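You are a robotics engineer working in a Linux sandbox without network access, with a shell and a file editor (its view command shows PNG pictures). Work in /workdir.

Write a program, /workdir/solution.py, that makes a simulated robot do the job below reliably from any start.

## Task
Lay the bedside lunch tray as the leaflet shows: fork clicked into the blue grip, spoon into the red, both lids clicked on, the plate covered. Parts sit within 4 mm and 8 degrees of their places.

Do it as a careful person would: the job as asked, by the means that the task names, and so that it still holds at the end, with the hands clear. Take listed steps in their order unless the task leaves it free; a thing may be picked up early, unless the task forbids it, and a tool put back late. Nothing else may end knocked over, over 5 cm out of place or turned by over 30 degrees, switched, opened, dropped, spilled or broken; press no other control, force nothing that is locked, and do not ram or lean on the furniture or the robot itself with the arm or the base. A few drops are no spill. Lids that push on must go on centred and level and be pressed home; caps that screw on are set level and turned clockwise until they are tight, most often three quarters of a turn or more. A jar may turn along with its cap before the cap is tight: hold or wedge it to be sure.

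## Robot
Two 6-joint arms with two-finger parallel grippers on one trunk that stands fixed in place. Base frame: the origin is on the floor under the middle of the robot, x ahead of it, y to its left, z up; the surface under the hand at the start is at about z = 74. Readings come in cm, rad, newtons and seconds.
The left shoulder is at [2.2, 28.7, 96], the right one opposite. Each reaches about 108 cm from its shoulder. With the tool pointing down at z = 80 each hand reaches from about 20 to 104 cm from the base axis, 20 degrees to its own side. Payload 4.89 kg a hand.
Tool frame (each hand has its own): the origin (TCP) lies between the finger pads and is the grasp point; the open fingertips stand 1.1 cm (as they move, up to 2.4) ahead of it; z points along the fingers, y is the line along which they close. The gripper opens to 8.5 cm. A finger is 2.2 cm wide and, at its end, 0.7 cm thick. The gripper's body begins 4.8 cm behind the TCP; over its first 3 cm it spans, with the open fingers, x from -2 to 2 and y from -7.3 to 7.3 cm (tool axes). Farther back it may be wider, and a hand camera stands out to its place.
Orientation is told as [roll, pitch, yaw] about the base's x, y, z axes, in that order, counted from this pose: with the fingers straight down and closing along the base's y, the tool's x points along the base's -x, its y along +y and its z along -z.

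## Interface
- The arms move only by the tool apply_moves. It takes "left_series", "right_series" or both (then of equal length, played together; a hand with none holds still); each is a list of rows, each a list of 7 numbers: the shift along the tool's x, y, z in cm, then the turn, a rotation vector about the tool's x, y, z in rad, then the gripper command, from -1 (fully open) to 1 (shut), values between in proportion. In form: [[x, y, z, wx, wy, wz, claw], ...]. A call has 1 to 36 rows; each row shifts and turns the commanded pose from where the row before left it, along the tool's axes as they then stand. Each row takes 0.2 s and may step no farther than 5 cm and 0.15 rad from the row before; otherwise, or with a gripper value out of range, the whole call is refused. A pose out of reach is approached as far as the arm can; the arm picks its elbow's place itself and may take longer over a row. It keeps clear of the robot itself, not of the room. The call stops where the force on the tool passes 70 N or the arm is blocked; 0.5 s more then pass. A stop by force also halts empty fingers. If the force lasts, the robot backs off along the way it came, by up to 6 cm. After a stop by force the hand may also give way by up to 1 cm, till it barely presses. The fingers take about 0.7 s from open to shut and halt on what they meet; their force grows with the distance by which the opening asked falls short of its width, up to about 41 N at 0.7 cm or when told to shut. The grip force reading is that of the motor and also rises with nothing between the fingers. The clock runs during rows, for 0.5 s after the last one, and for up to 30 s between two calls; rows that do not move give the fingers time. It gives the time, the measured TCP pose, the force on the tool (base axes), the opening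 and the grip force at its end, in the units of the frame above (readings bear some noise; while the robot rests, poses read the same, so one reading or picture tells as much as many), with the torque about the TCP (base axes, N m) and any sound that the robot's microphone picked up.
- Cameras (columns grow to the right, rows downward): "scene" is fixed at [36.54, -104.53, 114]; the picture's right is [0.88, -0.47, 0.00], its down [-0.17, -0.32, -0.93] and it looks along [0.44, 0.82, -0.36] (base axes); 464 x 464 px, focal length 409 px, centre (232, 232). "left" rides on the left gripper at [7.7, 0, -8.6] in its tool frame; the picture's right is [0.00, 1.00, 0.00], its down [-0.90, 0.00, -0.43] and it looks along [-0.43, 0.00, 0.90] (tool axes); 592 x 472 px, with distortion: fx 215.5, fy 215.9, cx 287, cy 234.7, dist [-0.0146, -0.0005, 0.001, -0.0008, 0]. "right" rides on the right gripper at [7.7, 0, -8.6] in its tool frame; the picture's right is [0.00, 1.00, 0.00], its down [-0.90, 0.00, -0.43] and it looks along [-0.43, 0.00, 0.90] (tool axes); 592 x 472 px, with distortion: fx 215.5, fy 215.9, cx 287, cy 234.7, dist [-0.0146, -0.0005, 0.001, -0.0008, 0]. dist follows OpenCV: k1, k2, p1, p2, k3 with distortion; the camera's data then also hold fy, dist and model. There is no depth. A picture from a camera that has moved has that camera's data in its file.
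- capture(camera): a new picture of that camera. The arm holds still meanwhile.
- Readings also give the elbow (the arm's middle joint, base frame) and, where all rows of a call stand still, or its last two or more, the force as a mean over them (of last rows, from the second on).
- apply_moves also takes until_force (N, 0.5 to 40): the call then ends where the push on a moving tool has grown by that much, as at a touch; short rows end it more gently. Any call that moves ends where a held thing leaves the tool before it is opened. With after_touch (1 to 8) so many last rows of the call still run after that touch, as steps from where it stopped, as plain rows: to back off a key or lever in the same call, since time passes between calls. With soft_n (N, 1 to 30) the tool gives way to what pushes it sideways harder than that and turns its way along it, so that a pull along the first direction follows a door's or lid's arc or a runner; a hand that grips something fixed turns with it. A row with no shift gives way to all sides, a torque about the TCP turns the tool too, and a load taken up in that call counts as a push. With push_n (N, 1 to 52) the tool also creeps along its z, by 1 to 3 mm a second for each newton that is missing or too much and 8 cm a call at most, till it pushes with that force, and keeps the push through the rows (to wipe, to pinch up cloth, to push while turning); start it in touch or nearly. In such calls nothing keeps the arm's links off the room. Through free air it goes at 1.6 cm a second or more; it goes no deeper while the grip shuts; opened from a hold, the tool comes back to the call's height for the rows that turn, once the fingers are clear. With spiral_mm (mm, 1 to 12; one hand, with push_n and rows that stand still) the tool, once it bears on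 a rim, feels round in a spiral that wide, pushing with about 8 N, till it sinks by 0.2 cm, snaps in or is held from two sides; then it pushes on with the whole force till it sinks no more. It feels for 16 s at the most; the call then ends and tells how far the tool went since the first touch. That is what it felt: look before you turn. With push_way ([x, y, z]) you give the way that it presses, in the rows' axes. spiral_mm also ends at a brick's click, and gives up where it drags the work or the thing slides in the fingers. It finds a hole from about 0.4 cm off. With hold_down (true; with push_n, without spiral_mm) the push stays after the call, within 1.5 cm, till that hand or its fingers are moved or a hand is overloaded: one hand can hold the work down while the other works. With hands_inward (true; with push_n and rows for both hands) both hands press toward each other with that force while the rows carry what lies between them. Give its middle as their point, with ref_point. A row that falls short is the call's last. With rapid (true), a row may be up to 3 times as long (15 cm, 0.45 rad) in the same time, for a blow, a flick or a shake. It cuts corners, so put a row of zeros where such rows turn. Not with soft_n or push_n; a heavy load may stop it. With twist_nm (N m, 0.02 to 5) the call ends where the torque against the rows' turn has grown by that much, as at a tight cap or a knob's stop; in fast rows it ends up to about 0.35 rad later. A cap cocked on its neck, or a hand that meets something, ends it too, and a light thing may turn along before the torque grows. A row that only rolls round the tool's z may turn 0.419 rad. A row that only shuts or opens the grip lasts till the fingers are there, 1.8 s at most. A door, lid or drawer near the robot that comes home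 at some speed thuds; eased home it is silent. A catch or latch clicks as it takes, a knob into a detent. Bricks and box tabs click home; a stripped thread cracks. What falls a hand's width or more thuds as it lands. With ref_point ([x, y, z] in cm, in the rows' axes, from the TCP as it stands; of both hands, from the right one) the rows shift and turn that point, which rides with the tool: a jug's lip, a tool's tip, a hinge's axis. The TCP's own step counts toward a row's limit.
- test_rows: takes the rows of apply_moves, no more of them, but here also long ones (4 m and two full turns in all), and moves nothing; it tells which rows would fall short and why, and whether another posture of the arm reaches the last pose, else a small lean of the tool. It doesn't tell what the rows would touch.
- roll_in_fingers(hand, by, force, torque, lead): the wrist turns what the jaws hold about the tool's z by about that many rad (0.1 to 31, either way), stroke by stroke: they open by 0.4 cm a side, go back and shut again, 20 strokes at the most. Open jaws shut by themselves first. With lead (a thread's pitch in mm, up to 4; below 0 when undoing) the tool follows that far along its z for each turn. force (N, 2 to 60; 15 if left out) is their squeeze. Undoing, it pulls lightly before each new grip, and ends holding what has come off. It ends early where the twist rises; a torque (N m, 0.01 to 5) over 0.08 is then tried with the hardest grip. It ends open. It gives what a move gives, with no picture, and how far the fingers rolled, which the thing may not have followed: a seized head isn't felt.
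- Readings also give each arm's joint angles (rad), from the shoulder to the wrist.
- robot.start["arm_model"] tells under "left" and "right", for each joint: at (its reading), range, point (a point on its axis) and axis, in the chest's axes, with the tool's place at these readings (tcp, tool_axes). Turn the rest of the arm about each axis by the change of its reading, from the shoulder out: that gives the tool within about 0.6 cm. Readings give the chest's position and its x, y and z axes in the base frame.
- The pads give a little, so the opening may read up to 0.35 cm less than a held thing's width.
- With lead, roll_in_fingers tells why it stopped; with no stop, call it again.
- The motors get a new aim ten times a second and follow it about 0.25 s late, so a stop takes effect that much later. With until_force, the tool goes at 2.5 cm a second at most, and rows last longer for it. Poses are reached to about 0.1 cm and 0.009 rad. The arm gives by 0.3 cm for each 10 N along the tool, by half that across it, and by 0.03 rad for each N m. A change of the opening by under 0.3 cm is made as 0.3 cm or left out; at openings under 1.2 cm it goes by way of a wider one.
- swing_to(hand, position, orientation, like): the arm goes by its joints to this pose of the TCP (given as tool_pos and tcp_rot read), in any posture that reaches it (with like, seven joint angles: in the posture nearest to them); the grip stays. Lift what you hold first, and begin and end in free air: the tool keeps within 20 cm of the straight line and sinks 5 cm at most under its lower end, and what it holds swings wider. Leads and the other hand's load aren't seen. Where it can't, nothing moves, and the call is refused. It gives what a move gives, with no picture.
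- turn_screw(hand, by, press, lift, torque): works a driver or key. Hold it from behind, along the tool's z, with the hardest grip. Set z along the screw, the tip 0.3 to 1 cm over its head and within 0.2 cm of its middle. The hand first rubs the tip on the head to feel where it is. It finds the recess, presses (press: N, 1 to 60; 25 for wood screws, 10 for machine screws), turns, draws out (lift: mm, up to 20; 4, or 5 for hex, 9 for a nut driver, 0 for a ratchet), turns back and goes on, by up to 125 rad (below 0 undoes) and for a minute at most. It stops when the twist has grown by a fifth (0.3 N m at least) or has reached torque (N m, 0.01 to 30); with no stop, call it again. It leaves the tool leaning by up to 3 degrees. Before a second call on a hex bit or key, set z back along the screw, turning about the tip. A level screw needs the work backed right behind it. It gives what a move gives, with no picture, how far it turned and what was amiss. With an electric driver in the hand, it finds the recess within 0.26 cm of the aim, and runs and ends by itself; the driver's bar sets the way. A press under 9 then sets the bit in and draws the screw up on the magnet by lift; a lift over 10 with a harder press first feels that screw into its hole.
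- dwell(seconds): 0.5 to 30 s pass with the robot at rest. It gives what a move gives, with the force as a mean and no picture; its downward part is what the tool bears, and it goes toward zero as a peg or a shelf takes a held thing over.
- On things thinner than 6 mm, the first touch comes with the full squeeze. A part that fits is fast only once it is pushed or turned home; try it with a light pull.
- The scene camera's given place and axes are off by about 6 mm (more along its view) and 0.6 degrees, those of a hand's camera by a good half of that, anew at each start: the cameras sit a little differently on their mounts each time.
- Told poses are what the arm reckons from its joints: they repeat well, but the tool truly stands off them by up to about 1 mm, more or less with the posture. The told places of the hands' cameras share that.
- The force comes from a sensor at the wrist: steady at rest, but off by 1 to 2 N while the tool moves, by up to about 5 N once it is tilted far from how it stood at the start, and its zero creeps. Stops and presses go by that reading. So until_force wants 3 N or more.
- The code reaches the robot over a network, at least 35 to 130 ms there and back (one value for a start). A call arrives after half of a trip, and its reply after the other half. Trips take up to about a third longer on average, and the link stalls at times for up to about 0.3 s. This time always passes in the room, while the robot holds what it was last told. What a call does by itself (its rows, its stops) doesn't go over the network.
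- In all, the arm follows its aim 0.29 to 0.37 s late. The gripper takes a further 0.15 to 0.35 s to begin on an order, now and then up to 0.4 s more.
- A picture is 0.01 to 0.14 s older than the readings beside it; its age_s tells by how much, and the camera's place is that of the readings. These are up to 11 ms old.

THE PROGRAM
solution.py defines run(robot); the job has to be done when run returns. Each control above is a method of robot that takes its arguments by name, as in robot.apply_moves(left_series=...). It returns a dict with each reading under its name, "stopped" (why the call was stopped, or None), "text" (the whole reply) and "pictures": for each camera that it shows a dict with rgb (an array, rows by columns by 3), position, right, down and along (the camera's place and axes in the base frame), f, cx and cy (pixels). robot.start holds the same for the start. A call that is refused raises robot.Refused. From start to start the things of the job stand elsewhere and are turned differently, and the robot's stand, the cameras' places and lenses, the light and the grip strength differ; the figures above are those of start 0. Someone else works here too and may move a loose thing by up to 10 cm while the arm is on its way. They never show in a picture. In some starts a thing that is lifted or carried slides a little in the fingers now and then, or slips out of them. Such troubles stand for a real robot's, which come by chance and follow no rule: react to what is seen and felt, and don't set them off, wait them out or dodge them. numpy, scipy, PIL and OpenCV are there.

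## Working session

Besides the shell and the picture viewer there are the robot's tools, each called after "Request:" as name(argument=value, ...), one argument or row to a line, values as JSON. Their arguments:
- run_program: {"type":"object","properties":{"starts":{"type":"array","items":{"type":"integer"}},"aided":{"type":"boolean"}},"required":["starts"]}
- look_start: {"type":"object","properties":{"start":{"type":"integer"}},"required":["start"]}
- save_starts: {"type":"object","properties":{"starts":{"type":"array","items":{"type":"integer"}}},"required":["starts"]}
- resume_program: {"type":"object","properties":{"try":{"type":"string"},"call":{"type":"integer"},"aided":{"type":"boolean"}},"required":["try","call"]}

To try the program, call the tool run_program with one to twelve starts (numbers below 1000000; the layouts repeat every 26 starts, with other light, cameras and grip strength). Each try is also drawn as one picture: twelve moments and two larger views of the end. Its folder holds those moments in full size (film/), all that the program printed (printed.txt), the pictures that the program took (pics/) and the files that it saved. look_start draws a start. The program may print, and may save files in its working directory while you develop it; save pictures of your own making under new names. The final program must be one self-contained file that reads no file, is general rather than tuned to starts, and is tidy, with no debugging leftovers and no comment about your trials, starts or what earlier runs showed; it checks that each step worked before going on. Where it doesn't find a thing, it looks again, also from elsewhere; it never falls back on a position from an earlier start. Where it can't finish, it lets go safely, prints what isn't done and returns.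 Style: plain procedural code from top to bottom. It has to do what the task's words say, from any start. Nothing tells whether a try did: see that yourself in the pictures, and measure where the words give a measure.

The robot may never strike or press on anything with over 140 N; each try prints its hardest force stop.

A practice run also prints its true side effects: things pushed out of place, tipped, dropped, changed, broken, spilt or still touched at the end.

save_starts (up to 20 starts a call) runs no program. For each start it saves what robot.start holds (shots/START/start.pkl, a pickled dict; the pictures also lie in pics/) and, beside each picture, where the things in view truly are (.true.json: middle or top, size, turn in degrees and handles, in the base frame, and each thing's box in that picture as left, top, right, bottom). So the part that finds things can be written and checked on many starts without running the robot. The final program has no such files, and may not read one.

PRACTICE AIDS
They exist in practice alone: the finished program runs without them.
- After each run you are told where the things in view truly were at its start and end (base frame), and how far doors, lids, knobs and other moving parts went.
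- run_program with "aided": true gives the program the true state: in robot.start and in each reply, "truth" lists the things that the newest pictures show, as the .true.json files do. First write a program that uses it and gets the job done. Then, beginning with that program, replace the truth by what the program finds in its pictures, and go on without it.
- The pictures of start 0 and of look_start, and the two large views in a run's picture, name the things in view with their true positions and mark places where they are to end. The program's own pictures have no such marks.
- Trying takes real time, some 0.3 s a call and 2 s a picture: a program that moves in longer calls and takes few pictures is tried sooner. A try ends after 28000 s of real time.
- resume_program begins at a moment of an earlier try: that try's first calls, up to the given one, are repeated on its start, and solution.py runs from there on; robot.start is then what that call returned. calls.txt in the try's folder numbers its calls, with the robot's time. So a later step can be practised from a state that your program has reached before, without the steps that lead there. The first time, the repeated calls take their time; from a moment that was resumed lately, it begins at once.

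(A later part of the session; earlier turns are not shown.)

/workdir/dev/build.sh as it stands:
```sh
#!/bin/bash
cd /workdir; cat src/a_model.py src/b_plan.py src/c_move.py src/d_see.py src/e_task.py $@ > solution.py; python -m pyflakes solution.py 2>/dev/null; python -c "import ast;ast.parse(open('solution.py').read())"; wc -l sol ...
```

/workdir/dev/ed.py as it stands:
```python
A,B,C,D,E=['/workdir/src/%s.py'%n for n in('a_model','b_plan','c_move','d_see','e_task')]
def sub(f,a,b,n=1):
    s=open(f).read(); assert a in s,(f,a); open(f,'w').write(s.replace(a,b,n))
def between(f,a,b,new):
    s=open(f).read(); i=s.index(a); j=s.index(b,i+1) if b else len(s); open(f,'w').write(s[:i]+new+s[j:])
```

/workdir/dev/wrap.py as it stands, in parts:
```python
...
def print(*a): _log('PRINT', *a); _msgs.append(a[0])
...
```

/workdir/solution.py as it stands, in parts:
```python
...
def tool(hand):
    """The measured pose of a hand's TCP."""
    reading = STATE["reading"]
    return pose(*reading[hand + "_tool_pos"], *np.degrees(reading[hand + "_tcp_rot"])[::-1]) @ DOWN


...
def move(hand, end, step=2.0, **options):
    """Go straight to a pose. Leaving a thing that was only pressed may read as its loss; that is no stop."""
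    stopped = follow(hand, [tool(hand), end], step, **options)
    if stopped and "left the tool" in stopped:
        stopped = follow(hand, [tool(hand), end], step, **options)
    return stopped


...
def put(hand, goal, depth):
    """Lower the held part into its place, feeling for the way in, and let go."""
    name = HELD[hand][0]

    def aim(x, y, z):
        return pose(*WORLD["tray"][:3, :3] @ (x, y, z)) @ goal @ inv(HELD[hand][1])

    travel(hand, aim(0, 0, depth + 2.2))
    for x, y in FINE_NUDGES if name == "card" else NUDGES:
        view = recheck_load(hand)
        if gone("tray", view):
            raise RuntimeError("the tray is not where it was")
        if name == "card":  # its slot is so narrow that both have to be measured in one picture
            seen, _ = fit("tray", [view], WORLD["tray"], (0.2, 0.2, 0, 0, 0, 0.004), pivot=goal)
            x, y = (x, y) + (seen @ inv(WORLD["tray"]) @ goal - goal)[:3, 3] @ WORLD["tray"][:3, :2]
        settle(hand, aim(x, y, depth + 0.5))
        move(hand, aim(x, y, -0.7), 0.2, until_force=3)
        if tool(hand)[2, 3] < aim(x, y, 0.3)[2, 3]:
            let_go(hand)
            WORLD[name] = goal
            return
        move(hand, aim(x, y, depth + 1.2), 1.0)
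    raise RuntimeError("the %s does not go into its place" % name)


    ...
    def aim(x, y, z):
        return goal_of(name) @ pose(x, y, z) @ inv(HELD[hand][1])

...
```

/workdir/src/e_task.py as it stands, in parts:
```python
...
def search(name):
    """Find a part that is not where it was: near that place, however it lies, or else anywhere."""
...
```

```bash
cd /workdir/runs; grep -n "> lay" 044_start1068/log.txt | grep plate; awk '$1>500 && $1<600' 044_start1068/log.txt | grep -v "photo\|= fit\|= gone" | cut -c1-190 | head -70
```

```text
679: 554.6  > lay (plate, 0)
879: 680.2  > lay (plate, 1)
959: 767.5  > lay (plate, 2)
 500.9      .243 r 5  [64.62 -3.65 81.85] F [-0.2  1.1 -0.4] w 4.64 g 0.0   
 502.6      .244 r 2  [64.62 -3.64 81.85] F [-0.2  1.1 -0.4] w 5.84 g 0.0   
 504.1      .245 r 3  [64.47 -4.16 85.51] F [-0.5  0.2 -0.3] w 5.84 g 0.0   
 505.4      = find (cup) -> (<64.90 -2.81 74.70|41 0 0>, 0.77)  
 505.4    = recheck (cup) -> 0.01 ERR cup [-0.1   0.09  0.01] tilt 0/0 yaw 41/132.0 
 505.4    = misplaced (cup) -> 0.03  
 505.4  > lay (card, 0)
 505.4    .247 r 15  [ 45.92 -49.96 103.03] F [-0.6  0.9 -1.4] w 5.84 g 0.1   
 509.6    = misplaced (card) -> 86.76  
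 509.6    > make_way (card)
 509.6      = plan (card) -> (left, <-0.00 -0.19 4.04|-90 20 180>, 7.60, 0.00 ..)  
 509.6    > take (card, f)
 509.6      = plan (card) -> (left, <-0.00 -0.19 4.04|-90 20 180>, 7.60, 0.00 ..)  
 509.6      .248 l 16  [ 73.49   0.65 101.02] F [-0.2 -0.5  0.3] w 8.51 g 0.2   
 514.4      .250 l 2  [ 73.5    0.66 101.06] F [ 0.1 -0.5  0.1] w 7.65 g 0.0   
 516.3      .251 l 9  [94.65 12.94 86.08] F [ 0.4 -0.6  0.5] w 7.65 g 0.1   
 518.8        = find (card) -> (<95.85 12.40 74.80|-111 0 0>, 0.77)  
 518.8      = recheck (card) -> 0.13 ERR card [-0.15 -0.1   0.  ] tilt 0/0 yaw -111/-111.0 
 518.8      .253 l 2  [94.76 12.83 84.66] F [ 0.7 -0.4  0.7] w 7.65 g 0.1   
 520.3        = find (card) -> (<95.84 12.41 74.80|-111 0 0>, 0.76)  
 520.3      = recheck (card) -> 0.02 ERR card [-0.16 -0.09  0.  ] tilt 0/0 yaw -111/-111.0 
 520.3      .255 l 10 until=4 [95.6  12.46 78.87] F [ 0.5 -0.6  0.9] w 7.65 g 0.1   
 523.8      .256 l 2  [95.7  12.47 78.81] F [ 0.1 -0.3  0.9] w 7.65 g 0.1   
 525.0      .257 l 2  [95.7  12.47 78.82] F [ 0.5 -0.3  1. ] w 6.0 g 17.3   
 526.7    = take  -> (left, <64.81 -11.12 74.70|-89 0 0>)  
 526.7    .258 l 4  [95.69 12.46 81.34] F [ 0.4 -0.6  0.1] w 6.0 g 17.7   
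 528.2    = recheck_load (left) -> v259 ERR card [-0.18 -0.11  0.01] tilt 1/0 yaw -111/-111.0 
 528.2    > put (left, <64.81 -11.12 74.70|-89 0 0>, 1.20)
 528.2      .260 l 25  [ 64.76 -11.17  81.95] F [ 0.4 -0.1  0.1] w 6.0 g 17.2   
 534.2      = recheck_load (left) -> v261 ERR card [-0.22 -0.08  0.01] tilt 1/1 yaw -89/-89.0 
 534.2      .262 l 2  [ 64.82 -11.06  80.42] F [ 0.  -0.8  0.7] w 6.0 g 17.2   
 535.6      .263 l 12 until=3 [ 64.75 -11.05  79.63] F [-0.3 -0.6 -0.2] w 6.0 g 17.5  the force on the tool changed by as much as w 
 537.4      .264 l 3  [ 64.83 -11.11  81.19] F [ 0.1 -0.7 -0.4] w 6.0 g 17.0   
 538.8      = recheck_load (left) -> v265 ERR card [-0.17 -0.01 -0.04] tilt 1/2 yaw -89/-89.0 
 538.8      .266 l 2  [ 64.91 -11.03  80.4 ] F [ 0.  -0.9  0.7] w 6.0 g 17.6   
 540.1      .267 l 2  [ 64.81 -11.11  80.41] F [ 0.  -0.9  0.3] w 6.0 g 17.4   
 541.2      .268 l 12 until=3 [ 64.77 -11.13  79.76] F [-0.1 -0.7  0.3] w 6.0 g 17.7  the force on the tool changed by as much as w 
 543.0      .269 l 3  [ 64.86 -10.99  81.1 ] F [-0.1 -0.9 -0.4] w 6.0 g 17.0   
 544.3      = recheck_load (left) -> v270 ERR card [-0.21 -0.09 -0.03] tilt 0/1 yaw -89/-89.0 
 544.3      .271 l 2  [ 64.67 -11.12  80.45] F [ 0.1 -1.   0.5] w 6.0 g 16.6   
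 545.6      .272 l 13 until=3 [ 64.67 -11.1   78.75] F [-0.2 -1.   1.7] w 6.0 g 17.6  the force on the tool changed by as much as w 
 548.5      .273 l 2  [ 64.67 -11.1   78.75] F [ 0.1 -1.   1.1] w 6.8 g 0.1   
 550.0      .274 l 5  [ 64.13 -11.1   82.42] F [ 0.2 -1.  -0.1] w 6.8 g 0.0   
 551.7      .275 l 2  [ 64.13 -11.11  82.43] F [ 0.2 -1.   0. ] w 7.6 g 0.2   
 553.2      .276 l 3  [ 63.56 -11.17  86.04] F [ 0.1 -0.9  0.3] w 7.6 g 0.1   
 554.6      = find (card) -> (<64.77 -11.09 74.70|-89 0 0>, 0.76)  
 554.6    = recheck (card) -> 0.06 ERR card [-0.13  0.01  0.  ] tilt 0/0 yaw -89/-89.0 
 554.6    = misplaced (card) -> 0.12  
 554.6  > lay (plate, 0)
 554.6    .278 l 18  [ 46.13  49.98 103.29] F [-0.3 -0.7 -0.3] w 7.6 g 0.0   
 559.3    = misplaced (plate) -> 107.92  
 559.3    > make_way (plate)
 559.3      = plan (plate) -> (left, <6.20 5.21 3.59|-50 0 180>, 2.40, 0.00 ..)  
 559.3    > take (plate, f)
 559.3      = plan (plate) -> (left, <6.20 5.21 3.59|-50 0 180>, 2.40, 0.00 ..)  
 559.3      .279 l 12  [ 73.94  16.19 101.26] F [-0.5  0.   0. ] w 7.6 g 0.1   
 563.9      .281 l 2  [ 73.93  16.15 101.33] F [-0.4 -0.2 -0.3] w 2.4 g 0.1   
 566.2      .282 l 8  [64.12 31.24 85.08] F [-0.1 -0.1 -0.4] w 2.4 g 0.1   
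 568.5        = find (plate) -> (<63.80 39.18 74.00|-128 0 0>, 0.68)  
 568.5      = recheck (plate) -> 0.10 ERR plate [-0.1  -0.02 -0.02] tilt 0/0 yaw -128/-127.0 
 568.5      .284 l 2  [64.02 31.09 83.54] F [-0.2 -0.1 -0.4] w 2.4 g 0.1   
 570.1      .285 l 2  [64.11 31.02 83.62] F [ 0.  -0.2 -0.6] w 2.4 g 0.1   
 571.2      .286 l 2  [64.11 31.12 83.58] F [ 0.1 -0.1 -0.7] w 2.4 g 0.0   
 572.3        = find (plate) -> (<63.78 39.15 74.00|-128 0 0>, 0.70)  
 572.3      = recheck (plate) -> 0.03 ERR plate [-0.12 -0.05 -0.02] tilt 0/0 yaw -128/-127.0 
 572.3      .288 l 10 until=4 [64.16 31.06 77.55] F [-0.2 -0.6  0.3] w 2.4 g 0.1   
 576.0      .289 l 2  [64.1  31.08 77.64] F [-0.4 -0.1 -0.6] w 2.4 g 0.1   
 577.1      .290 l 2  [64.08 31.07 77.54] F [-0.5 -0.1 -0.3] w 2.4 g 0.1   
 578.2      .291 l 2  [64.07 31.   77.55] F [ 0.7 -0.1 -0.1] w 0.35 g 27.3   
 579.9    = take  -> (left, <78.75 -6.93 74.70|91 0 0>)  
```

```bash
cd /workdir/runs; awk '$1>579 && $1<612' 044_start1068/log.txt | grep -v "photo\|= gone" | cut -c1-170 | head -48; echo ...; awk '$1>674 && $1<850' 044_start1068/log.txt | grep -v "photo\|= gone\|= fit" | grep -v "F \[.*g 0\.[0-9] *$" | cut -c1-170 | head -60
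```

```text
 579.9    = take  -> (left, <78.75 -6.93 74.70|91 0 0>)  
 579.9    .292 l 4  [64.04 31.01 79.99] F [-0.1 -0.3 -4.8] w 0.35 g 27.6   
 581.4      = fit (plate) -> (<63.62 38.98 76.27|-127 -1 1>, 0.57)  
 581.4      = fit (plate) -> (<63.62 38.96 76.27|-126 -1 1>, 0.59)  
 581.4      = fit (plate) -> (<63.62 39.05 76.16|-127 -0 1>, 0.55)  
 581.4    = recheck_load (left) -> v293 ERR plate [-0.09 -0.08 -0.05] tilt 1/1 yaw -127/-126.0 
 581.4    > put (left, <78.75 -6.93 74.70|91 0 0>, 0.50)
 581.4      .294 l 23  [73.52 -0.75 80.71] F [-0.1 -0.1 -3.4] w 0.35 g 27.3   
 587.3        = fit (plate) -> (<78.61 -6.76 76.88|91 -1 2>, 0.47)  
 587.3        = fit (plate) -> (<78.60 -6.75 76.80|91 -1 1>, 0.52)  
 587.3        = fit (plate) -> (<78.68 -6.87 76.61|91 -0 0>, 0.52)  
 587.3      = recheck_load (left) -> v295 ERR plate [-0.15  0.1   0.16] tilt 2/1 yaw 91/92.0 
 587.3      .296 l 2  [73.58 -0.8  79.3 ] F [ 0.  -0.5 -3.7] w 0.35 g 27.4   
 588.6      .297 l 2  [73.57 -0.79 79.28] F [-0.1 -0.5 -3.7] w 0.35 g 27.5   
 589.7      .298 l 9 until=3 [73.59 -0.81 78.6 ] F [-0.3 -0.7 -2.7] w 0.35 g 27.8  the force on the tool changed by as much as w 
 591.5      .299 l 3  [73.55 -0.76 79.88] F [-0.3 -0.2 -4.4] w 0.35 g 27.1   
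 592.8        = fit (plate) -> (<78.70 -6.82 76.36|91 -0 -0>, 0.53)  
 592.8        = fit (plate) -> (<78.70 -6.83 76.30|92 0 -1>, 0.56)  
 592.8        = fit (plate) -> (<78.72 -6.86 76.28|92 0 -1>, 0.55)  
 592.8      = recheck_load (left) -> v300 ERR plate [-0.21  0.18  0.14] tilt 0/2 yaw 91/92.0 
 592.8      .301 l 2  [73.6  -0.92 79.27] F [-0.3 -0.6 -3.7] w 0.35 g 27.3   
 594.1      .302 l 2  [73.73 -0.78 79.28] F [-0.1 -0.6 -4. ] w 0.35 g 27.2   
 595.2      .303 l 2  [73.63 -0.83 79.22] F [ 0.2 -0.4 -4.1] w 0.35 g 27.5   
 596.3      .304 l 9 until=3 [73.64 -0.82 78.6 ] F [ 0.2 -0.4 -2.5] w 0.35 g 27.1  the force on the tool changed by as much as w 
 598.1      .305 l 3  [73.69 -0.86 79.9 ] F [ 0.4 -0.1 -4.3] w 0.35 g 27.5   
 599.4        = fit (plate) -> (<78.73 -6.95 76.34|91 0 1>, 0.52)  
 599.4        = fit (plate) -> (<78.73 -6.98 76.27|91 1 -0>, 0.56)  
 599.4        = fit (plate) -> (<78.75 -6.99 76.25|91 1 -0>, 0.56)  
 599.4      = recheck_load (left) -> v306 ERR plate [-0.16  0.15  0.12] tilt 1/1 yaw 91/92.0 
 599.4      .307 l 2  [73.7  -0.76 79.27] F [ 0.4 -0.5 -3.7] w 0.35 g 27.2   
 600.7      .308 l 9 until=3 [73.66 -0.71 78.58] F [ 0.3 -0.3 -2.3] w 0.35 g 27.1  the force on the tool changed by as much as w 
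 602.5      .309 l 3  [73.73 -0.74 79.94] F [-0.2 -0.4 -4.2] w 0.35 g 27.2   
 603.9        = fit (plate) -> (<78.74 -6.83 76.38|90 -0 -0>, 0.53)  
 603.9        = fit (plate) -> (<78.74 -6.86 76.32|91 0 -1>, 0.54)  
 603.9        = fit (plate) -> (<78.75 -6.87 76.31|91 0 -1>, 0.54)  
 603.9      = recheck_load (left) -> v310 ERR plate [-0.17  0.16  0.16] tilt 0/1 yaw 90/91.0 
 603.9      .311 l 2  [73.78 -0.91 79.24] F [-0.1 -0.3 -4.2] w 0.35 g 27.5   
 605.1      .312 l 2  [73.69 -0.96 79.22] F [ 0.3 -0.1 -3.8] w 0.35 g 26.9   
 606.3      .313 l 9 until=3 [73.69 -0.91 78.56] F [ 0.3 -0.4 -2.1] w 0.35 g 27.9  the force on the tool changed by as much as w 
 608.1      .314 l 3  [73.67 -1.01 79.89] F [ 0.1 -0.5 -4.3] w 0.35 g 27.5   
 609.5        = fit (plate) -> (<78.68 -7.08 76.34|91 0 0>, 0.55)  
 609.5        = fit (plate) -> (<78.69 -7.10 76.28|91 0 -0>, 0.56)  
 609.5        = fit (plate) -> (<78.70 -7.11 76.28|91 0 -0>, 0.55)  
 609.5      = recheck_load (left) -> v315 ERR plate [-0.22  0.22  0.23] tilt 0/1 yaw 91/92.0 
 609.5      .316 l 2  [73.59 -0.92 79.23] F [ 0.3 -0.5 -3.6] w 0.35 g 27.3   
 610.8      .317 l 9 until=3 [73.57 -0.87 78.6 ] F [ 0.3 -0.4 -1.9] w 0.35 g 26.8  the force on the tool changed by as much as w 
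...
 675.1      .376 l 2  [73.55 -1.12 79.3 ] F [-0.3  0.1 -4.2] w 0.35 g 27.9   
 676.2      .377 l 2  [73.48 -1.16 79.25] F [ 0.   0.3 -3.8] w 0.35 g 27.9   
 677.3      .378 l 9 until=3 [73.47 -1.15 78.87] F [-0.2 -0.3 -3.1] w 0.35 g 27.5  the force on the tool changed by as much as w 
 678.9      .379 l 3  [73.5  -1.16 79.93] F [ 0.1 -0.1 -4.7] w 0.35 g 27.3   
 680.2    ! put RuntimeError('the plate does not go into its place')
 680.2  ! lay RuntimeError('the plate does not go into its place')
 680.2  PRINT 680 s: the plate does not go into its place
 680.2  > lay (plate, 1)
 680.2    > put_back (left)
 680.2      .380 l 24  [63.96 31.24 79.57] F [ 0.2 -0.4 -3.8] w 0.4 g 28.3   
 686.0      .381 l 19 until=3 [63.95 31.2  78.62] F [ 0.  0. -2.] w 0.35 g 27.6  the force on the tool changed by as much as w 
 694.0    > search (plate)
 710.2      = find (plate) -> (<63.79 39.41 74.02|-126 -0 -0>, 0.77)  
 710.2      = find (plate) -> (<63.79 39.41 74.02|-127 -0 -0>, 0.76)  
 729.9      = find (plate) -> (<63.82 39.39 74.00|-126 -0 -0>, 0.66)  
 729.9    = search  -> None ERR plate [-5.38  4.89 -0.01] tilt 0/0 yaw -126/-126.0 7s
 729.9    > inspect ()
 751.0      = misplaced (pot) -> 0.16  
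 751.0      = misplaced (cup) -> 0.07  
 751.0      = misplaced (card) -> 0.24  
 751.0    = inspect  -> None ERR tray [-0.09  0.02 -0.05] tilt 0/0 yaw 91/91.0 
 757.4    = misplaced (plate) -> 108.14  
 757.4    > make_way (plate)
 757.4      = plan (plate) -> (left, <-4.05 7.01 3.59|30 0 180>, 2.40, 0.00 ..)  
 757.4    > take (plate, f)
 757.4      = plan (plate) -> (left, <-4.05 7.01 3.59|30 0 180>, 2.40, 0.00 ..)  
 767.5        = find (plate) -> (<63.82 39.39 74.00|-126 0 0>, 0.00)  
 767.5      ! recheck RuntimeError('the plate is not where it was')
 767.5    ! take RuntimeError('the plate is not where it was')
 767.5  ! lay RuntimeError('the plate is not where it was')
 767.5  PRINT 768 s: the plate is not where it was
 767.5  > lay (plate, 2)
 767.5    > search (plate)
 785.6      = find (plate) -> (<69.07 34.54 74.02|-126 -0 -0>, 0.74)  
 785.6      = find (plate) -> (<63.82 39.39 74.00|-126 0 0>, 0.00)  
 803.2      = find (plate) -> (<69.10 34.51 74.00|-126 -0 -0>, 0.76)  
 803.2    = search  -> None ERR plate [-0.1   0.01 -0.02] tilt 0/0 yaw -126/-126.0 
 803.2    > inspect ()
 824.3      = misplaced (pot) -> 0.17  
 824.3      = misplaced (cup) -> 0.08  
 824.3      = misplaced (card) -> 0.24  
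 824.3    = inspect  -> None ERR tray [-0.09  0.03 -0.05] tilt 0/0 yaw 91/91.0 
 830.8    = misplaced (plate) -> 94.53  
 830.8    > make_way (plate)
 830.8      = plan (plate) -> (left, <-4.05 7.01 3.59|30 0 180>, 2.40, 0.00 ..)  
 830.8    > take (plate, f)
 830.8      = plan (plate) -> (left, <-4.05 7.01 3.59|30 0 180>, 2.40, 0.00 ..)  
 841.4        = find (plate) -> (<69.17 34.47 74.00|-126 0 0>, 0.63)  
 841.4      = recheck (plate) -> 0.09 ERR plate [-0.03 -0.03 -0.02] tilt 0/0 yaw -126/-126.0 
 842.9        = find (plate) -> (<69.18 34.48 74.00|-126 0 0>, 0.66)  
 842.9      = recheck (plate) -> 0.04 ERR plate [-0.02 -0.02 -0.02] tilt 0/0 yaw -126/-126.0 
 846.5      .451 l 2  [77.26 33.7  77.53] F [ 0.1 -0.6 -0.5] w 0.48 g 28.7   
 848.2    = take  -> (left, <78.76 -6.92 74.70|91 0 0>)  
 848.2    .452 l 4  [77.28 33.72 80.03] F [-0.1 -0.4 -4.8] w 0.48 g 28.3   
 849.7    = recheck_load (left) -> v453 ERR plate [ 0.   -0.04 -0.02] tilt 1/1 yaw -126/-127.0 
 849.7    > put (left, <78.76 -6.92 74.70|91 0 0>, 0.50)
 849.7      .454 l 26  [ 71.91 -11.13  80.89] F [-0.3 -0.1 -4.1] w 0.48 g 29.0   
```

```bash
cd /workdir/runs; python3 - <<'E'
import glob,re,collections
R=collections.defaultdict(list)
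for f in sorted(glob.glob('0[2-4]*/log.txt')):
    if int(f[:3])<24: continue
    part=None;inp=False
    for l in open(f):
        m=re.search(r'> take \(([a-z ]+),',l)
        if m: part=m.group(1)
        if '> put (' in l: inp=True;Z=[];F=[];last=None
        if inp:
            m=re.search(r'\[ *([-\d.]+) +([-\d.]+) +([-\d.]+) *\] F \[ *([-\d.]+) +([-\d.]+) +([-\d.]+) *\]',l)
            if m and 'until=3' in l: Z.append((float(m.group(3)),last,float(m.group(6))))
            if m: last=float(m.group(6))
            if '! put' in l or re.search(r'= recheck \(',l) or '> lay' in l:
                inp=False
                if Z: R[part].append((f[:13],Z))
for p,v in R.items():
    print(p,len(v),sorted(collections.Counter(len(z) for _,z in v).items()),'weight %.1f'%(-sum(z[0][1] for _,z in v)/len(v)))
for n,z in R['plate'][-30:]: print(n,len(z),z[0],z[-1])
E
```

```text
blue grip 54 [(1, 52), (2, 1), (3, 1)] weight 0.9
red grip 59 [(1, 56), (2, 1), (6, 1), (18, 1)] weight 0.9
pot 51 [(1, 43), (13, 8)] weight 0.6
cup 47 [(1, 46), (4, 1)] weight -0.1
card 67 [(1, 48), (2, 8), (3, 3), (4, 2), (6, 1), (13, 2), (18, 3)] weight -0.2
plate 36 [(1, 35), (18, 1)] weight 3.4
cover 39 [(1, 34), (4, 1), (5, 1), (6, 1), (13, 2)] weight 0.1
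bowl 35 [(1, 34), (2, 1)] weight 1.0
bowl lid 34 [(1, 33), (2, 1)] weight 0.1
holder 43 [(1, 42), (4, 1)] weight 0.3
beaker 41 [(1, 39), (5, 1), (18, 1)] weight 0.2
spout lid 54 [(1, 51), (2, 2), (4, 1)] weight -0.1
024_start131/ 1 (78.3, -2.6, -0.7) (78.3, -2.6, -0.7)
024_start132/ 1 (78.35, -1.5, -0.7) (78.35, -1.5, -0.7)
026_start145/ 1 (77.54, -3.3, -1.9) (77.54, -3.3, -1.9)
027_start148/ 1 (78.33, -3.7, -1.8) (78.33, -3.7, -1.8)
027_start149/ 1 (78.3, -4.2, -3.3) (78.3, -4.2, -3.3)
027_start150/ 1 (78.26, -3.2, -3.1) (78.26, -3.2, -3.1)
027_start151/ 1 (78.26, -3.6, -2.3) (78.26, -3.6, -2.3)
027_start152/ 1 (78.29, -3.6, -2.9) (78.29, -3.6, -2.9)
027_start153/ 1 (78.36, -4.1, -3.0) (78.36, -4.1, -3.0)
027_start154/ 1 (78.34, -3.1, -2.5) (78.34, -3.1, -2.5)
027_start155/ 1 (78.3, -4.5, -3.4) (78.3, -4.5, -3.4)
030_start1001 1 (78.41, -2.7, -2.1) (78.41, -2.7, -2.1)
030_start1009 1 (78.35, -3.6, -2.3) (78.35, -3.6, -2.3)
030_start1010 1 (78.3, -3.1, -1.9) (78.3, -3.1, -1.9)
030_start1013 1 (78.38, -3.1, -1.1) (78.38, -3.1, -1.1)
030_start1015 1 (78.3, -3.5, -2.4) (78.3, -3.5, -2.4)
032_start1003 1 (78.24, -3.5, -2.4) (78.24, -3.5, -2.4)
032_start1015 1 (78.26, -3.4, -2.5) (78.26, -3.4, -2.5)
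032_start1016 1 (78.31, -3.5, -2.0) (78.31, -3.5, -2.0)
032_start1019 1 (78.32, -3.7, -2.3) (78.32, -3.7, -2.3)
033_start1016 1 (78.32, -3.6, -2.7) (78.32, -3.6, -2.7)
033_start1019 1 (78.34, -4.0, -3.5) (78.34, -4.0, -3.5)
033_start1023 1 (78.34, -3.0, -2.6) (78.34, -3.0, -2.6)
034_start1016 1 (78.29, -2.9, -3.2) (78.29, -2.9, -3.2)
036_start1016 1 (78.49, -3.2, -2.8) (78.49, -3.2, -2.8)
044_start1041 1 (78.31, -3.2, -2.7) (78.31, -3.2, -2.7)
044_start1053 1 (78.3, -3.3, -2.2) (78.3, -3.3, -2.2)
044_start1054 1 (78.31, -3.7, -1.6) (78.31, -3.7, -1.6)
044_start1068 18 (78.6, -3.7, -2.7) (78.87, -3.8, -3.1)
044_start1068 1 (78.25, -3.9, -3.2) (78.25, -3.9, -3.2)
```

```bash
cd /workdir/dev; python3 - <<'E'
exec(open('ed.py').read())
sub(E,"""        move(hand, aim(x, y, -0.7), 0.2, until_force=3)
        if tool(hand)[2, 3] < aim""","""        move(hand, aim(x, y, -0.7), 0.2, until_force=6 if name == "plate" else 3)  # the plate's weight comes off first
        if tool(hand)[2, 3] < aim""")
E
cd ..; dev/build.sh; awk 'length>120' solution.py | wc -l; cp solution.py tmp/solution_v12.py; grep -n "_INJECT\|_log\|truth" solution.py | wc -l
```

```text
1713 solution.py
0
0
```

Request:
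run_program(
  starts=[1056,1057,1058,1059,1060,1061,1080,1094],
)

```text
start 1056: the program ran to its end; ended at 898 s after 500 calls; force stops 0; side effects: none; picture: runs/045_start1056/film.png
truly, at the start (base frame, cm): bedside tray middle [72.7, 7.8, 75.5], turned -89.0 degrees; lipped plate middle [67.9, 41.6, 75.6], turned 79.0 degrees; pea soup bowl middle [79.9, -39.1, 76.3], turned 0.0 degrees; two-handled holder middle [79.2, -22.4, 76.5], turned -110.0 degrees; peach dessert pot middle [93.7, -10.5, 76.2], turned 46.0 degrees; tablet cup middle [95.0, 2.7, 75.5], turned -45.0 degrees; plate cover middle [89.5, 40.0, 76.8], turned -3.0 degrees; feeding beaker middle [92.4, -34.8, 78.6], turned 98.0 degrees; diet card middle [92.8, 13.5, 77.3], turned -63.0 degrees; weighted grip middle [78.6, 55.0, 79.0], turned -145.0 degrees; weighted grip middle [65.0, 59.4, 79.0], turned -160.0 degrees; short fork middle [62.3, -37.4, 75.8], turned -2.0 degrees; short spoon middle [67.3, -37.3, 75.5], turned -2.0 degrees; soup bowl lid middle [96.3, -24.1, 75.5], turned -121.0 degrees; spout lid middle [66.2, -18.2, 75.7], turned 25.0 degrees; cutlery rest middle [64.8, -36.8, 74.7], turned -92.0 degrees
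truly, at the end (base frame, cm): bedside tray middle [72.7, 7.8, 75.5], turned -89.0 degrees; lipped plate middle [68.6, 18.2, 76.3], turned -89.0 degrees; pea soup bowl middle [65.1, -6.9, 77.1], turned 2.0 degrees; two-handled holder middle [80.8, -4.6, 77.2], turned -91.0 degrees; peach dessert pot middle [82.6, 6.7, 76.9], turned 47.0 degrees; tablet cup middle [82.4, 14.2, 76.2], turned -76.0 degrees; plate cover middle [68.6, 18.2, 79.9], turned -3.0 degrees; feeding beaker middle [80.9, -4.7, 79.7], turned 99.0 degrees; diet card middle [82.5, 22.4, 77.2], turned -89.0 degrees; weighted grip middle [64.7, 5.9, 76.6], turned 90.0 degrees; weighted grip middle [64.8, 1.0, 76.6], turned -89.0 degrees; short fork middle [71.6, 6.0, 76.7], turned 91.0 degrees; short spoon middle [71.4, 1.2, 76.5], turned 91.0 degrees; soup bowl lid middle [65.1, -6.9, 80.2], turned -119.0 degrees; spout lid middle [80.9, -4.7, 85.0], turned -90.0 degrees; cutlery rest middle [64.8, -36.8, 74.7], turned -93.0 degrees
the tray is laid

start 1057: the program ran to its end; ended at 1035 s after 543 calls; force stops 0; side effects: none; picture: runs/045_start1057/film.png
truly, at the start (base frame, cm): bedside tray middle [65.7, 1.5, 75.5], turned -89.0 degrees; lipped plate middle [55.0, 31.7, 75.6], turned -89.0 degrees; pea soup bowl middle [87.1, -28.5, 76.3], turned -176.0 degrees; two-handled holder middle [69.2, -33.7, 76.5], turned -81.0 degrees; peach dessert pot middle [88.0, -7.2, 76.2], turned -92.0 degrees; tablet cup middle [85.6, 5.9, 75.5], turned 142.0 degrees; plate cover middle [82.8, 32.5, 76.8], turned -93.0 degrees; feeding beaker middle [54.0, -25.9, 78.6], turned 66.0 degrees; diet card middle [84.5, 15.7, 77.3], turned -75.0 degrees; weighted grip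 middle [59.5, 48.5, 79.0], turned -65.0 degrees; weighted grip middle [66.3, 45.8, 79.0], turned -108.0 degrees; short fork middle [49.1, -42.8, 75.8], turned -3.0 degrees; short spoon middle [54.1, -42.8, 75.5], turned -3.0 degrees; soup bowl lid middle [84.1, -44.1, 75.5], turned -88.0 degrees; spout lid middle [72.1, -50.1, 75.7], turned -20.0 degrees; cutlery rest middle [51.6, -42.2, 74.7], turned -93.0 degrees
truly, at the end (base frame, cm): bedside tray middle [65.7, 1.6, 75.5], turned -89.0 degrees; lipped plate middle [61.6, 12.1, 76.3], turned -90.0 degrees; pea soup bowl middle [57.9, -13.1, 77.1], turned -175.0 degrees; two-handled holder middle [73.7, -10.8, 77.2], turned -90.0 degrees; peach dessert pot middle [75.6, 0.6, 76.9], turned -90.0 degrees; tablet cup middle [75.5, 7.9, 76.2], turned 114.0 degrees; plate cover middle [61.6, 11.9, 79.9], turned -92.0 degrees; feeding beaker middle [73.8, -10.7, 79.7], turned 66.0 degrees; diet card middle [75.5, 16.1, 77.2], turned -89.0 degrees; weighted grip middle [57.7, -0.2, 76.6], turned -90.0 degrees; weighted grip middle [57.7, -5.0, 76.6], turned -89.0 degrees; short fork middle [64.6, -0.2, 76.8], turned 90.0 degrees; short spoon middle [64.3, -4.9, 76.5], turned 91.0 degrees; soup bowl lid middle [57.9, -13.1, 80.2], turned -88.0 degrees; spout lid middle [73.8, -10.7, 85.0], turned -89.0 degrees; cutlery rest middle [51.6, -42.2, 74.7], turned -93.0 degrees
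the tray is laid

start 1058: the program ran to its end; ended at 1049 s after 548 calls; force stops 0; side effects: none; picture: runs/045_start1058/film.png
truly, at the start (base frame, cm): bedside tray middle [69.5, 0.2, 75.5], turned -91.0 degrees; lipped plate middle [62.3, 31.7, 75.6], turned -82.0 degrees; pea soup bowl middle [90.6, -27.9, 76.3], turned -175.0 degrees; two-handled holder middle [76.0, -30.1, 76.5], turned 99.0 degrees; peach dessert pot middle [91.1, -3.0, 76.2], turned 172.0 degrees; tablet cup middle [89.1, -13.8, 75.5], turned 15.0 degrees; plate cover middle [87.9, 39.9, 76.8], turned 145.0 degrees; feeding beaker middle [72.8, -47.5, 78.6], turned -139.0 degrees; diet card middle [88.7, 7.7, 77.3], turned -87.0 degrees; weighted grip middle [61.5, 47.6, 79.0], turned -145.0 degrees; weighted grip middle [55.3, 55.1, 79.0], turned -61.0 degrees; short fork middle [55.2, -37.9, 75.8], turned -20.0 degrees; short spoon middle [60.0, -39.4, 75.5], turned -20.0 degrees; soup bowl lid middle [87.2, -44.7, 75.5], turned -156.0 degrees; spout lid middle [65.2, -27.0, 75.7], turned -2.0 degrees; cutlery rest middle [57.8, -38.1, 74.7], turned -110.0 degrees
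truly, at the end (base frame, cm): bedside tray middle [69.5, 0.2, 75.5], turned -91.0 degrees; lipped plate middle [65.8, 10.7, 76.3], turned -92.0 degrees; pea soup bowl middle [61.2, -14.2, 77.1], turned -175.0 degrees; two-handled holder middle [77.0, -12.4, 77.2], turned 89.0 degrees; peach dessert pot middle [79.2, -1.2, 76.9], turned 172.0 degrees; tablet cup middle [79.4, 6.3, 76.2], turned 34.0 degrees; plate cover middle [65.7, 10.7, 79.9], turned 140.0 degrees; feeding beaker middle [77.0, -12.3, 79.7], turned -140.0 degrees; diet card middle [79.8, 14.4, 77.2], turned -91.0 degrees; weighted grip middle [61.4, -1.4, 76.6], turned 88.0 degrees; weighted grip middle [61.2, -6.3, 76.6], turned 89.0 degrees; short fork middle [68.3, -1.5, 76.7], turned 89.0 degrees; short spoon middle [67.9, -6.4, 76.5], turned 89.0 degrees; soup bowl lid middle [61.2, -14.2, 80.2], turned -157.0 degrees; spout lid middle [77.0, -12.3, 85.0], turned -89.0 degrees; cutlery rest middle [57.8, -38.1, 74.7], turned -110.0 degrees
138 s: the blue grip fell from the fingers
630 s: the cover is not where it was
the tray is laid

start 1059: the program ran to its end; ended at 1027 s after 524 calls; force stops 0; side effects: none; picture: runs/045_start1059/film.png
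truly, at the start (base frame, cm): bedside tray middle [69.4, 6.5, 75.5], turned -89.0 degrees; lipped plate middle [61.3, 38.4, 75.6], turned -92.0 degrees; pea soup bowl middle [82.9, -23.5, 76.3], turned 169.0 degrees; two-handled holder middle [72.8, -26.3, 76.5], turned -87.0 degrees; peach dessert pot middle [92.8, -20.2, 76.2], turned 102.0 degrees; tablet cup middle [63.7, -19.0, 75.5], turned 98.0 degrees; plate cover middle [80.9, 46.5, 76.8], turned 3.0 degrees; feeding beaker middle [75.8, -44.3, 78.6], turned 36.0 degrees; diet card middle [89.2, 18.1, 77.3], turned -112.0 degrees; weighted grip middle [57.4, 53.7, 79.0], turned 128.0 degrees; weighted grip middle [80.4, 33.4, 79.0], turned -175.0 degrees; short fork middle [59.1, -38.2, 75.8], turned -15.0 degrees; short spoon middle [64.0, -39.3, 75.5], turned -15.0 degrees; soup bowl lid middle [93.2, -37.2, 75.5], turned -2.0 degrees; spout lid middle [55.6, -22.8, 75.7], turned 4.0 degrees; cutlery rest middle [61.7, -38.2, 74.7], turned -105.0 degrees
truly, at the end (base frame, cm): bedside tray middle [69.4, 6.5, 75.5], turned -89.0 degrees; lipped plate middle [65.3, 16.9, 76.3], turned -89.0 degrees; pea soup bowl middle [61.6, -8.2, 77.1], turned 171.0 degrees; two-handled holder middle [77.3, -5.8, 77.2], turned -89.0 degrees; peach dessert pot middle [79.1, 5.4, 76.9], turned 101.0 degrees; tablet cup middle [79.1, 12.8, 76.2], turned 97.0 degrees; plate cover middle [65.2, 17.0, 79.9], turned 2.0 degrees; feeding beaker middle [77.3, -5.7, 79.7], turned 27.0 degrees; diet card middle [79.3, 21.0, 77.2], turned -89.0 degrees; weighted grip middle [61.3, 4.7, 76.6], turned 91.0 degrees; weighted grip middle [61.3, -0.2, 76.6], turned -89.0 degrees; short fork middle [68.2, 4.8, 76.8], turned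 91.0 degrees; short spoon middle [67.9, -0.1, 76.5], turned 91.0 degrees; soup bowl lid middle [61.6, -8.2, 80.2], turned -2.0 degrees; spout lid middle [77.3, -5.7, 85.0], turned -92.0 degrees; cutlery rest middle [61.7, -38.2, 74.7], turned -105.0 degrees
559 s: the plate could not be grasped
the tray is laid

start 1060: the program ran to its end; ended at 1072 s after 565 calls; force stops 0; side effects: none; picture: runs/045_start1060/film.png
truly, at the start (base frame, cm): bedside tray middle [74.1, 4.7, 75.5], turned -90.0 degrees; lipped plate middle [67.1, 37.9, 75.6], turned 125.0 degrees; pea soup bowl middle [88.0, -29.2, 76.3], turned -107.0 degrees; two-handled holder middle [76.8, -28.0, 76.5], turned -85.0 degrees; peach dessert pot middle [99.8, -37.0, 76.2], turned -10.0 degrees; tablet cup middle [100.6, -25.5, 75.5], turned 174.0 degrees; plate cover middle [95.4, 37.1, 76.8], turned 177.0 degrees; feeding beaker middle [76.3, -41.2, 78.6], turned 165.0 degrees; diet card middle [93.2, 9.7, 77.3], turned -88.0 degrees; weighted grip middle [65.3, 54.2, 79.0], turned 110.0 degrees; weighted grip middle [92.2, 24.0, 79.0], turned -9.0 degrees; short fork middle [61.9, -28.2, 75.8], turned -30.0 degrees; short spoon middle [66.3, -30.5, 75.5], turned -30.0 degrees; soup bowl lid middle [97.4, -49.6, 75.5], turned -142.0 degrees; spout lid middle [94.1, -15.8, 75.7], turned -67.0 degrees
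truly, at the end (base frame, cm): bedside tray middle [74.1, 4.8, 75.5], turned -90.0 degrees; lipped plate middle [70.0, 15.1, 76.3], turned -89.0 degrees; pea soup bowl middle [66.1, -9.8, 77.1], turned -107.0 degrees; two-handled holder middle [81.9, -7.7, 77.2], turned -90.0 degrees; peach dessert pot middle [83.8, 3.5, 76.9], turned -10.0 degrees; tablet cup middle [83.9, 11.0, 76.2], turned -136.0 degrees; plate cover middle [70.1, 15.1, 79.9], turned -180.0 degrees; feeding beaker middle [82.0, -7.8, 79.7], turned 166.0 degrees; diet card middle [84.1, 19.2, 77.2], turned -90.0 degrees; weighted grip middle [66.0, 3.0, 76.6], turned 90.0 degrees; weighted grip middle [66.0, -1.8, 76.6], turned -90.0 degrees; short fork middle [72.9, 3.0, 76.8], turned 90.0 degrees; short spoon middle [72.6, -1.8, 76.5], turned 90.0 degrees; soup bowl lid middle [66.1, -9.8, 80.2], turned -142.0 degrees; spout lid middle [82.0, -7.8, 85.0], turned -90.0 degrees; cutlery rest middle [64.4, -28.8, 74.7], turned -120.0 degrees
647 s: the cover could not be grasped
the tray is laid

start 1061: the program ran to its end; ended at 969 s after 518 calls; force stops 0; side effects: none; picture: runs/045_start1061/film.png
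truly, at the start (base frame, cm): bedside tray middle [74.5, -10.0, 75.5], turned -90.0 degrees; lipped plate middle [65.5, 23.1, 75.6], turned -87.0 degrees; pea soup bowl middle [103.1, -32.0, 76.3], turned 180.0 degrees; two-handled holder middle [79.5, -38.0, 76.5], turned 24.0 degrees; peach dessert pot middle [93.1, -22.3, 76.2], turned -87.0 degrees; tablet cup middle [93.9, -9.5, 75.5], turned 48.0 degrees; plate cover middle [85.8, 23.8, 76.8], turned -88.0 degrees; feeding beaker middle [97.4, -61.3, 78.6], turned -110.0 degrees; diet card middle [95.2, 1.2, 77.3], turned -82.0 degrees; weighted grip middle [80.5, 40.2, 79.0], turned 55.0 degrees; weighted grip middle [64.0, 38.2, 79.0], turned -112.0 degrees; short fork middle [60.6, -50.5, 75.8], turned -10.0 degrees; short spoon middle [65.5, -51.0, 75.5], turned -10.0 degrees; soup bowl lid middle [77.8, -53.0, 75.5], turned -5.0 degrees; spout lid middle [62.9, -37.8, 75.7], turned -166.0 degrees; cutlery rest middle [63.1, -50.2, 74.7], turned -100.0 degrees
truly, at the end (base frame, cm): bedside tray middle [74.5, -10.0, 75.5], turned -90.0 degrees; lipped plate middle [70.5, 0.6, 76.3], turned -89.0 degrees; pea soup bowl middle [66.6, -24.7, 77.1], turned -179.0 degrees; two-handled holder middle [82.4, -22.4, 77.2], turned 90.0 degrees; peach dessert pot middle [84.3, -11.3, 76.9], turned -86.0 degrees; tablet cup middle [84.4, -3.8, 76.2], turned 87.0 degrees; plate cover middle [70.5, 0.5, 79.9], turned -89.0 degrees; feeding beaker middle [82.4, -22.5, 79.7], turned -109.0 degrees; diet card middle [84.5, 4.5, 77.2], turned -90.0 degrees; weighted grip middle [66.5, -11.8, 76.6], turned 91.0 degrees; weighted grip middle [66.4, -16.6, 76.6], turned -90.0 degrees; short fork middle [73.4, -11.7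, 76.8], turned 91.0 degrees; short spoon middle [73.0, -16.6, 76.5], turned 90.0 degrees; soup bowl lid middle [66.6, -24.7, 80.2], turned -5.0 degrees; spout lid middle [82.4, -22.5, 85.0], turned -89.0 degrees; cutlery rest middle [63.2, -50.2, 74.7], turned -100.0 degrees
the tray is laid

start 1080: the program ran to its end; ended at 1113 s after 560 calls; force stops 0; side effects: none; picture: runs/045_start1080/film.png
truly, at the start (base frame, cm): bedside tray middle [62.7, 4.7, 75.5], turned 95.0 degrees; lipped plate middle [56.4, 38.9, 75.6], turned 170.0 degrees; pea soup bowl middle [68.2, -23.5, 76.3], turned -17.0 degrees; two-handled holder middle [85.9, -20.0, 76.5], turned -95.0 degrees; peach dessert pot middle [85.1, 1.0, 76.2], turned -164.0 degrees; tablet cup middle [87.4, -9.2, 75.5], turned -83.0 degrees; plate cover middle [86.2, 44.1, 76.8], turned 144.0 degrees; feeding beaker middle [67.4, -47.0, 78.6], turned -89.0 degrees; diet card middle [85.1, 12.7, 77.3], turned -82.0 degrees; weighted grip middle [56.5, 53.2, 79.0], turned -7.0 degrees; weighted grip middle [50.2, 52.0, 79.0], turned -67.0 degrees; short fork middle [50.7, -37.1, 75.8], turned -17.0 degrees; short spoon middle [55.5, -38.3, 75.5], turned -17.0 degrees; soup bowl lid middle [81.0, -37.1, 75.5], turned -162.0 degrees; spout lid middle [57.6, -21.7, 75.7], turned -94.0 degrees; cutlery rest middle [53.3, -37.1, 74.7], turned -107.0 degrees
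truly, at the end (base frame, cm): bedside tray middle [62.7, 4.7, 75.5], turned 95.0 degrees; lipped plate middle [67.8, -5.4, 76.3], turned 96.0 degrees; pea soup bowl middle [69.3, 20.1, 77.1], turned -19.0 degrees; two-handled holder middle [53.8, 16.5, 77.2], turned -84.0 degrees; peach dessert pot middle [52.9, 4.9, 76.9], turned -160.0 degrees; tablet cup middle [53.6, -2.4, 76.2], turned -58.0 degrees; plate cover middle [67.7, -5.4, 79.9], turned 138.0 degrees; feeding beaker middle [53.9, 16.6, 79.7], turned -61.0 degrees; diet card middle [54.1, -10.7, 77.2], turned -84.0 degrees; weighted grip middle [70.6, 7.3, 76.6], turned 95.0 degrees; weighted grip middle [70.1, 12.0, 76.6], turned -85.0 degrees; short fork middle [63.7, 6.7, 76.8], turned -85.0 degrees; short spoon middle [63.6, 11.3, 76.5], turned -84.0 degrees; soup bowl lid middle [69.3, 20.1, 80.2], turned -165.0 degrees; spout lid middle [53.9, 16.6, 85.0], turned 93.0 degrees; cutlery rest middle [53.3, -37.1, 74.7], turned -107.0 degrees
642 s: the bowl could not be grasped
891 s: the beaker fell from the fingers
the tray is laid

start 1094: the program ran to its end; ended at 955 s after 495 calls; force stops 0; side effects: none; picture: runs/045_start1094/film.png
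truly, at the start (base frame, cm): bedside tray middle [74.7, 3.5, 75.5], turned 91.0 degrees; lipped plate middle [63.9, 39.2, 75.6], turned -127.0 degrees; pea soup bowl middle [96.8, -11.1, 76.3], turned 84.0 degrees; two-handled holder middle [76.5, -25.0, 76.5], turned -86.0 degrees; peach dessert pot middle [76.9, -37.7, 76.2], turned 40.0 degrees; tablet cup middle [93.8, 2.4, 75.5], turned 91.0 degrees; plate cover middle [92.2, 40.4, 76.8], turned 140.0 degrees; feeding beaker middle [86.4, -22.1, 78.6], turned -84.0 degrees; diet card middle [96.0, 12.5, 77.3], turned -111.0 degrees; weighted grip middle [63.1, 58.2, 79.0], turned -19.0 degrees; weighted grip middle [82.7, 58.0, 79.0], turned -85.0 degrees; short fork middle [63.3, -38.2, 75.8], turned 0.0 degrees; short spoon middle [68.3, -37.9, 75.5], turned 0.0 degrees; soup bowl lid middle [90.9, -32.1, 75.5], turned 177.0 degrees; spout lid middle [65.5, -23.4, 75.7], turned -82.0 degrees; cutlery rest middle [65.8, -37.4, 74.7], turned -90.0 degrees
truly, at the end (base frame, cm): bedside tray middle [74.7, 3.5, 75.5], turned 91.0 degrees; lipped plate middle [79.0, -6.9, 76.3], turned 91.0 degrees; pea soup bowl middle [82.6, 18.3, 77.1], turned 83.0 degrees; two-handled holder middle [66.8, 16.0, 77.2], turned -89.0 degrees; peach dessert pot middle [65.0, 4.6, 76.9], turned 20.0 degrees; tablet cup middle [65.0, -2.8, 76.2], turned 133.0 degrees; plate cover middle [79.0, -6.8, 79.9], turned 140.0 degrees; feeding beaker middle [66.9, 16.1, 79.7], turned -84.0 degrees; diet card middle [65.0, -11.1, 77.2], turned -89.0 degrees; weighted grip middle [82.8, 5.4, 76.6], turned -90.0 degrees; weighted grip middle [82.7, 10.2, 76.6], turned -89.0 degrees; short fork middle [75.9, 5.3, 76.7], turned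 -89.0 degrees; short spoon middle [76.1, 10.1, 76.5], turned -89.0 degrees; soup bowl lid middle [82.6, 18.3, 80.2], turned 178.0 degrees; spout lid middle [66.9, 16.1, 85.0], turned 91.0 degrees; cutlery rest middle [65.8, -37.4, 74.7], turned -90.0 degrees
the tray is laid
```

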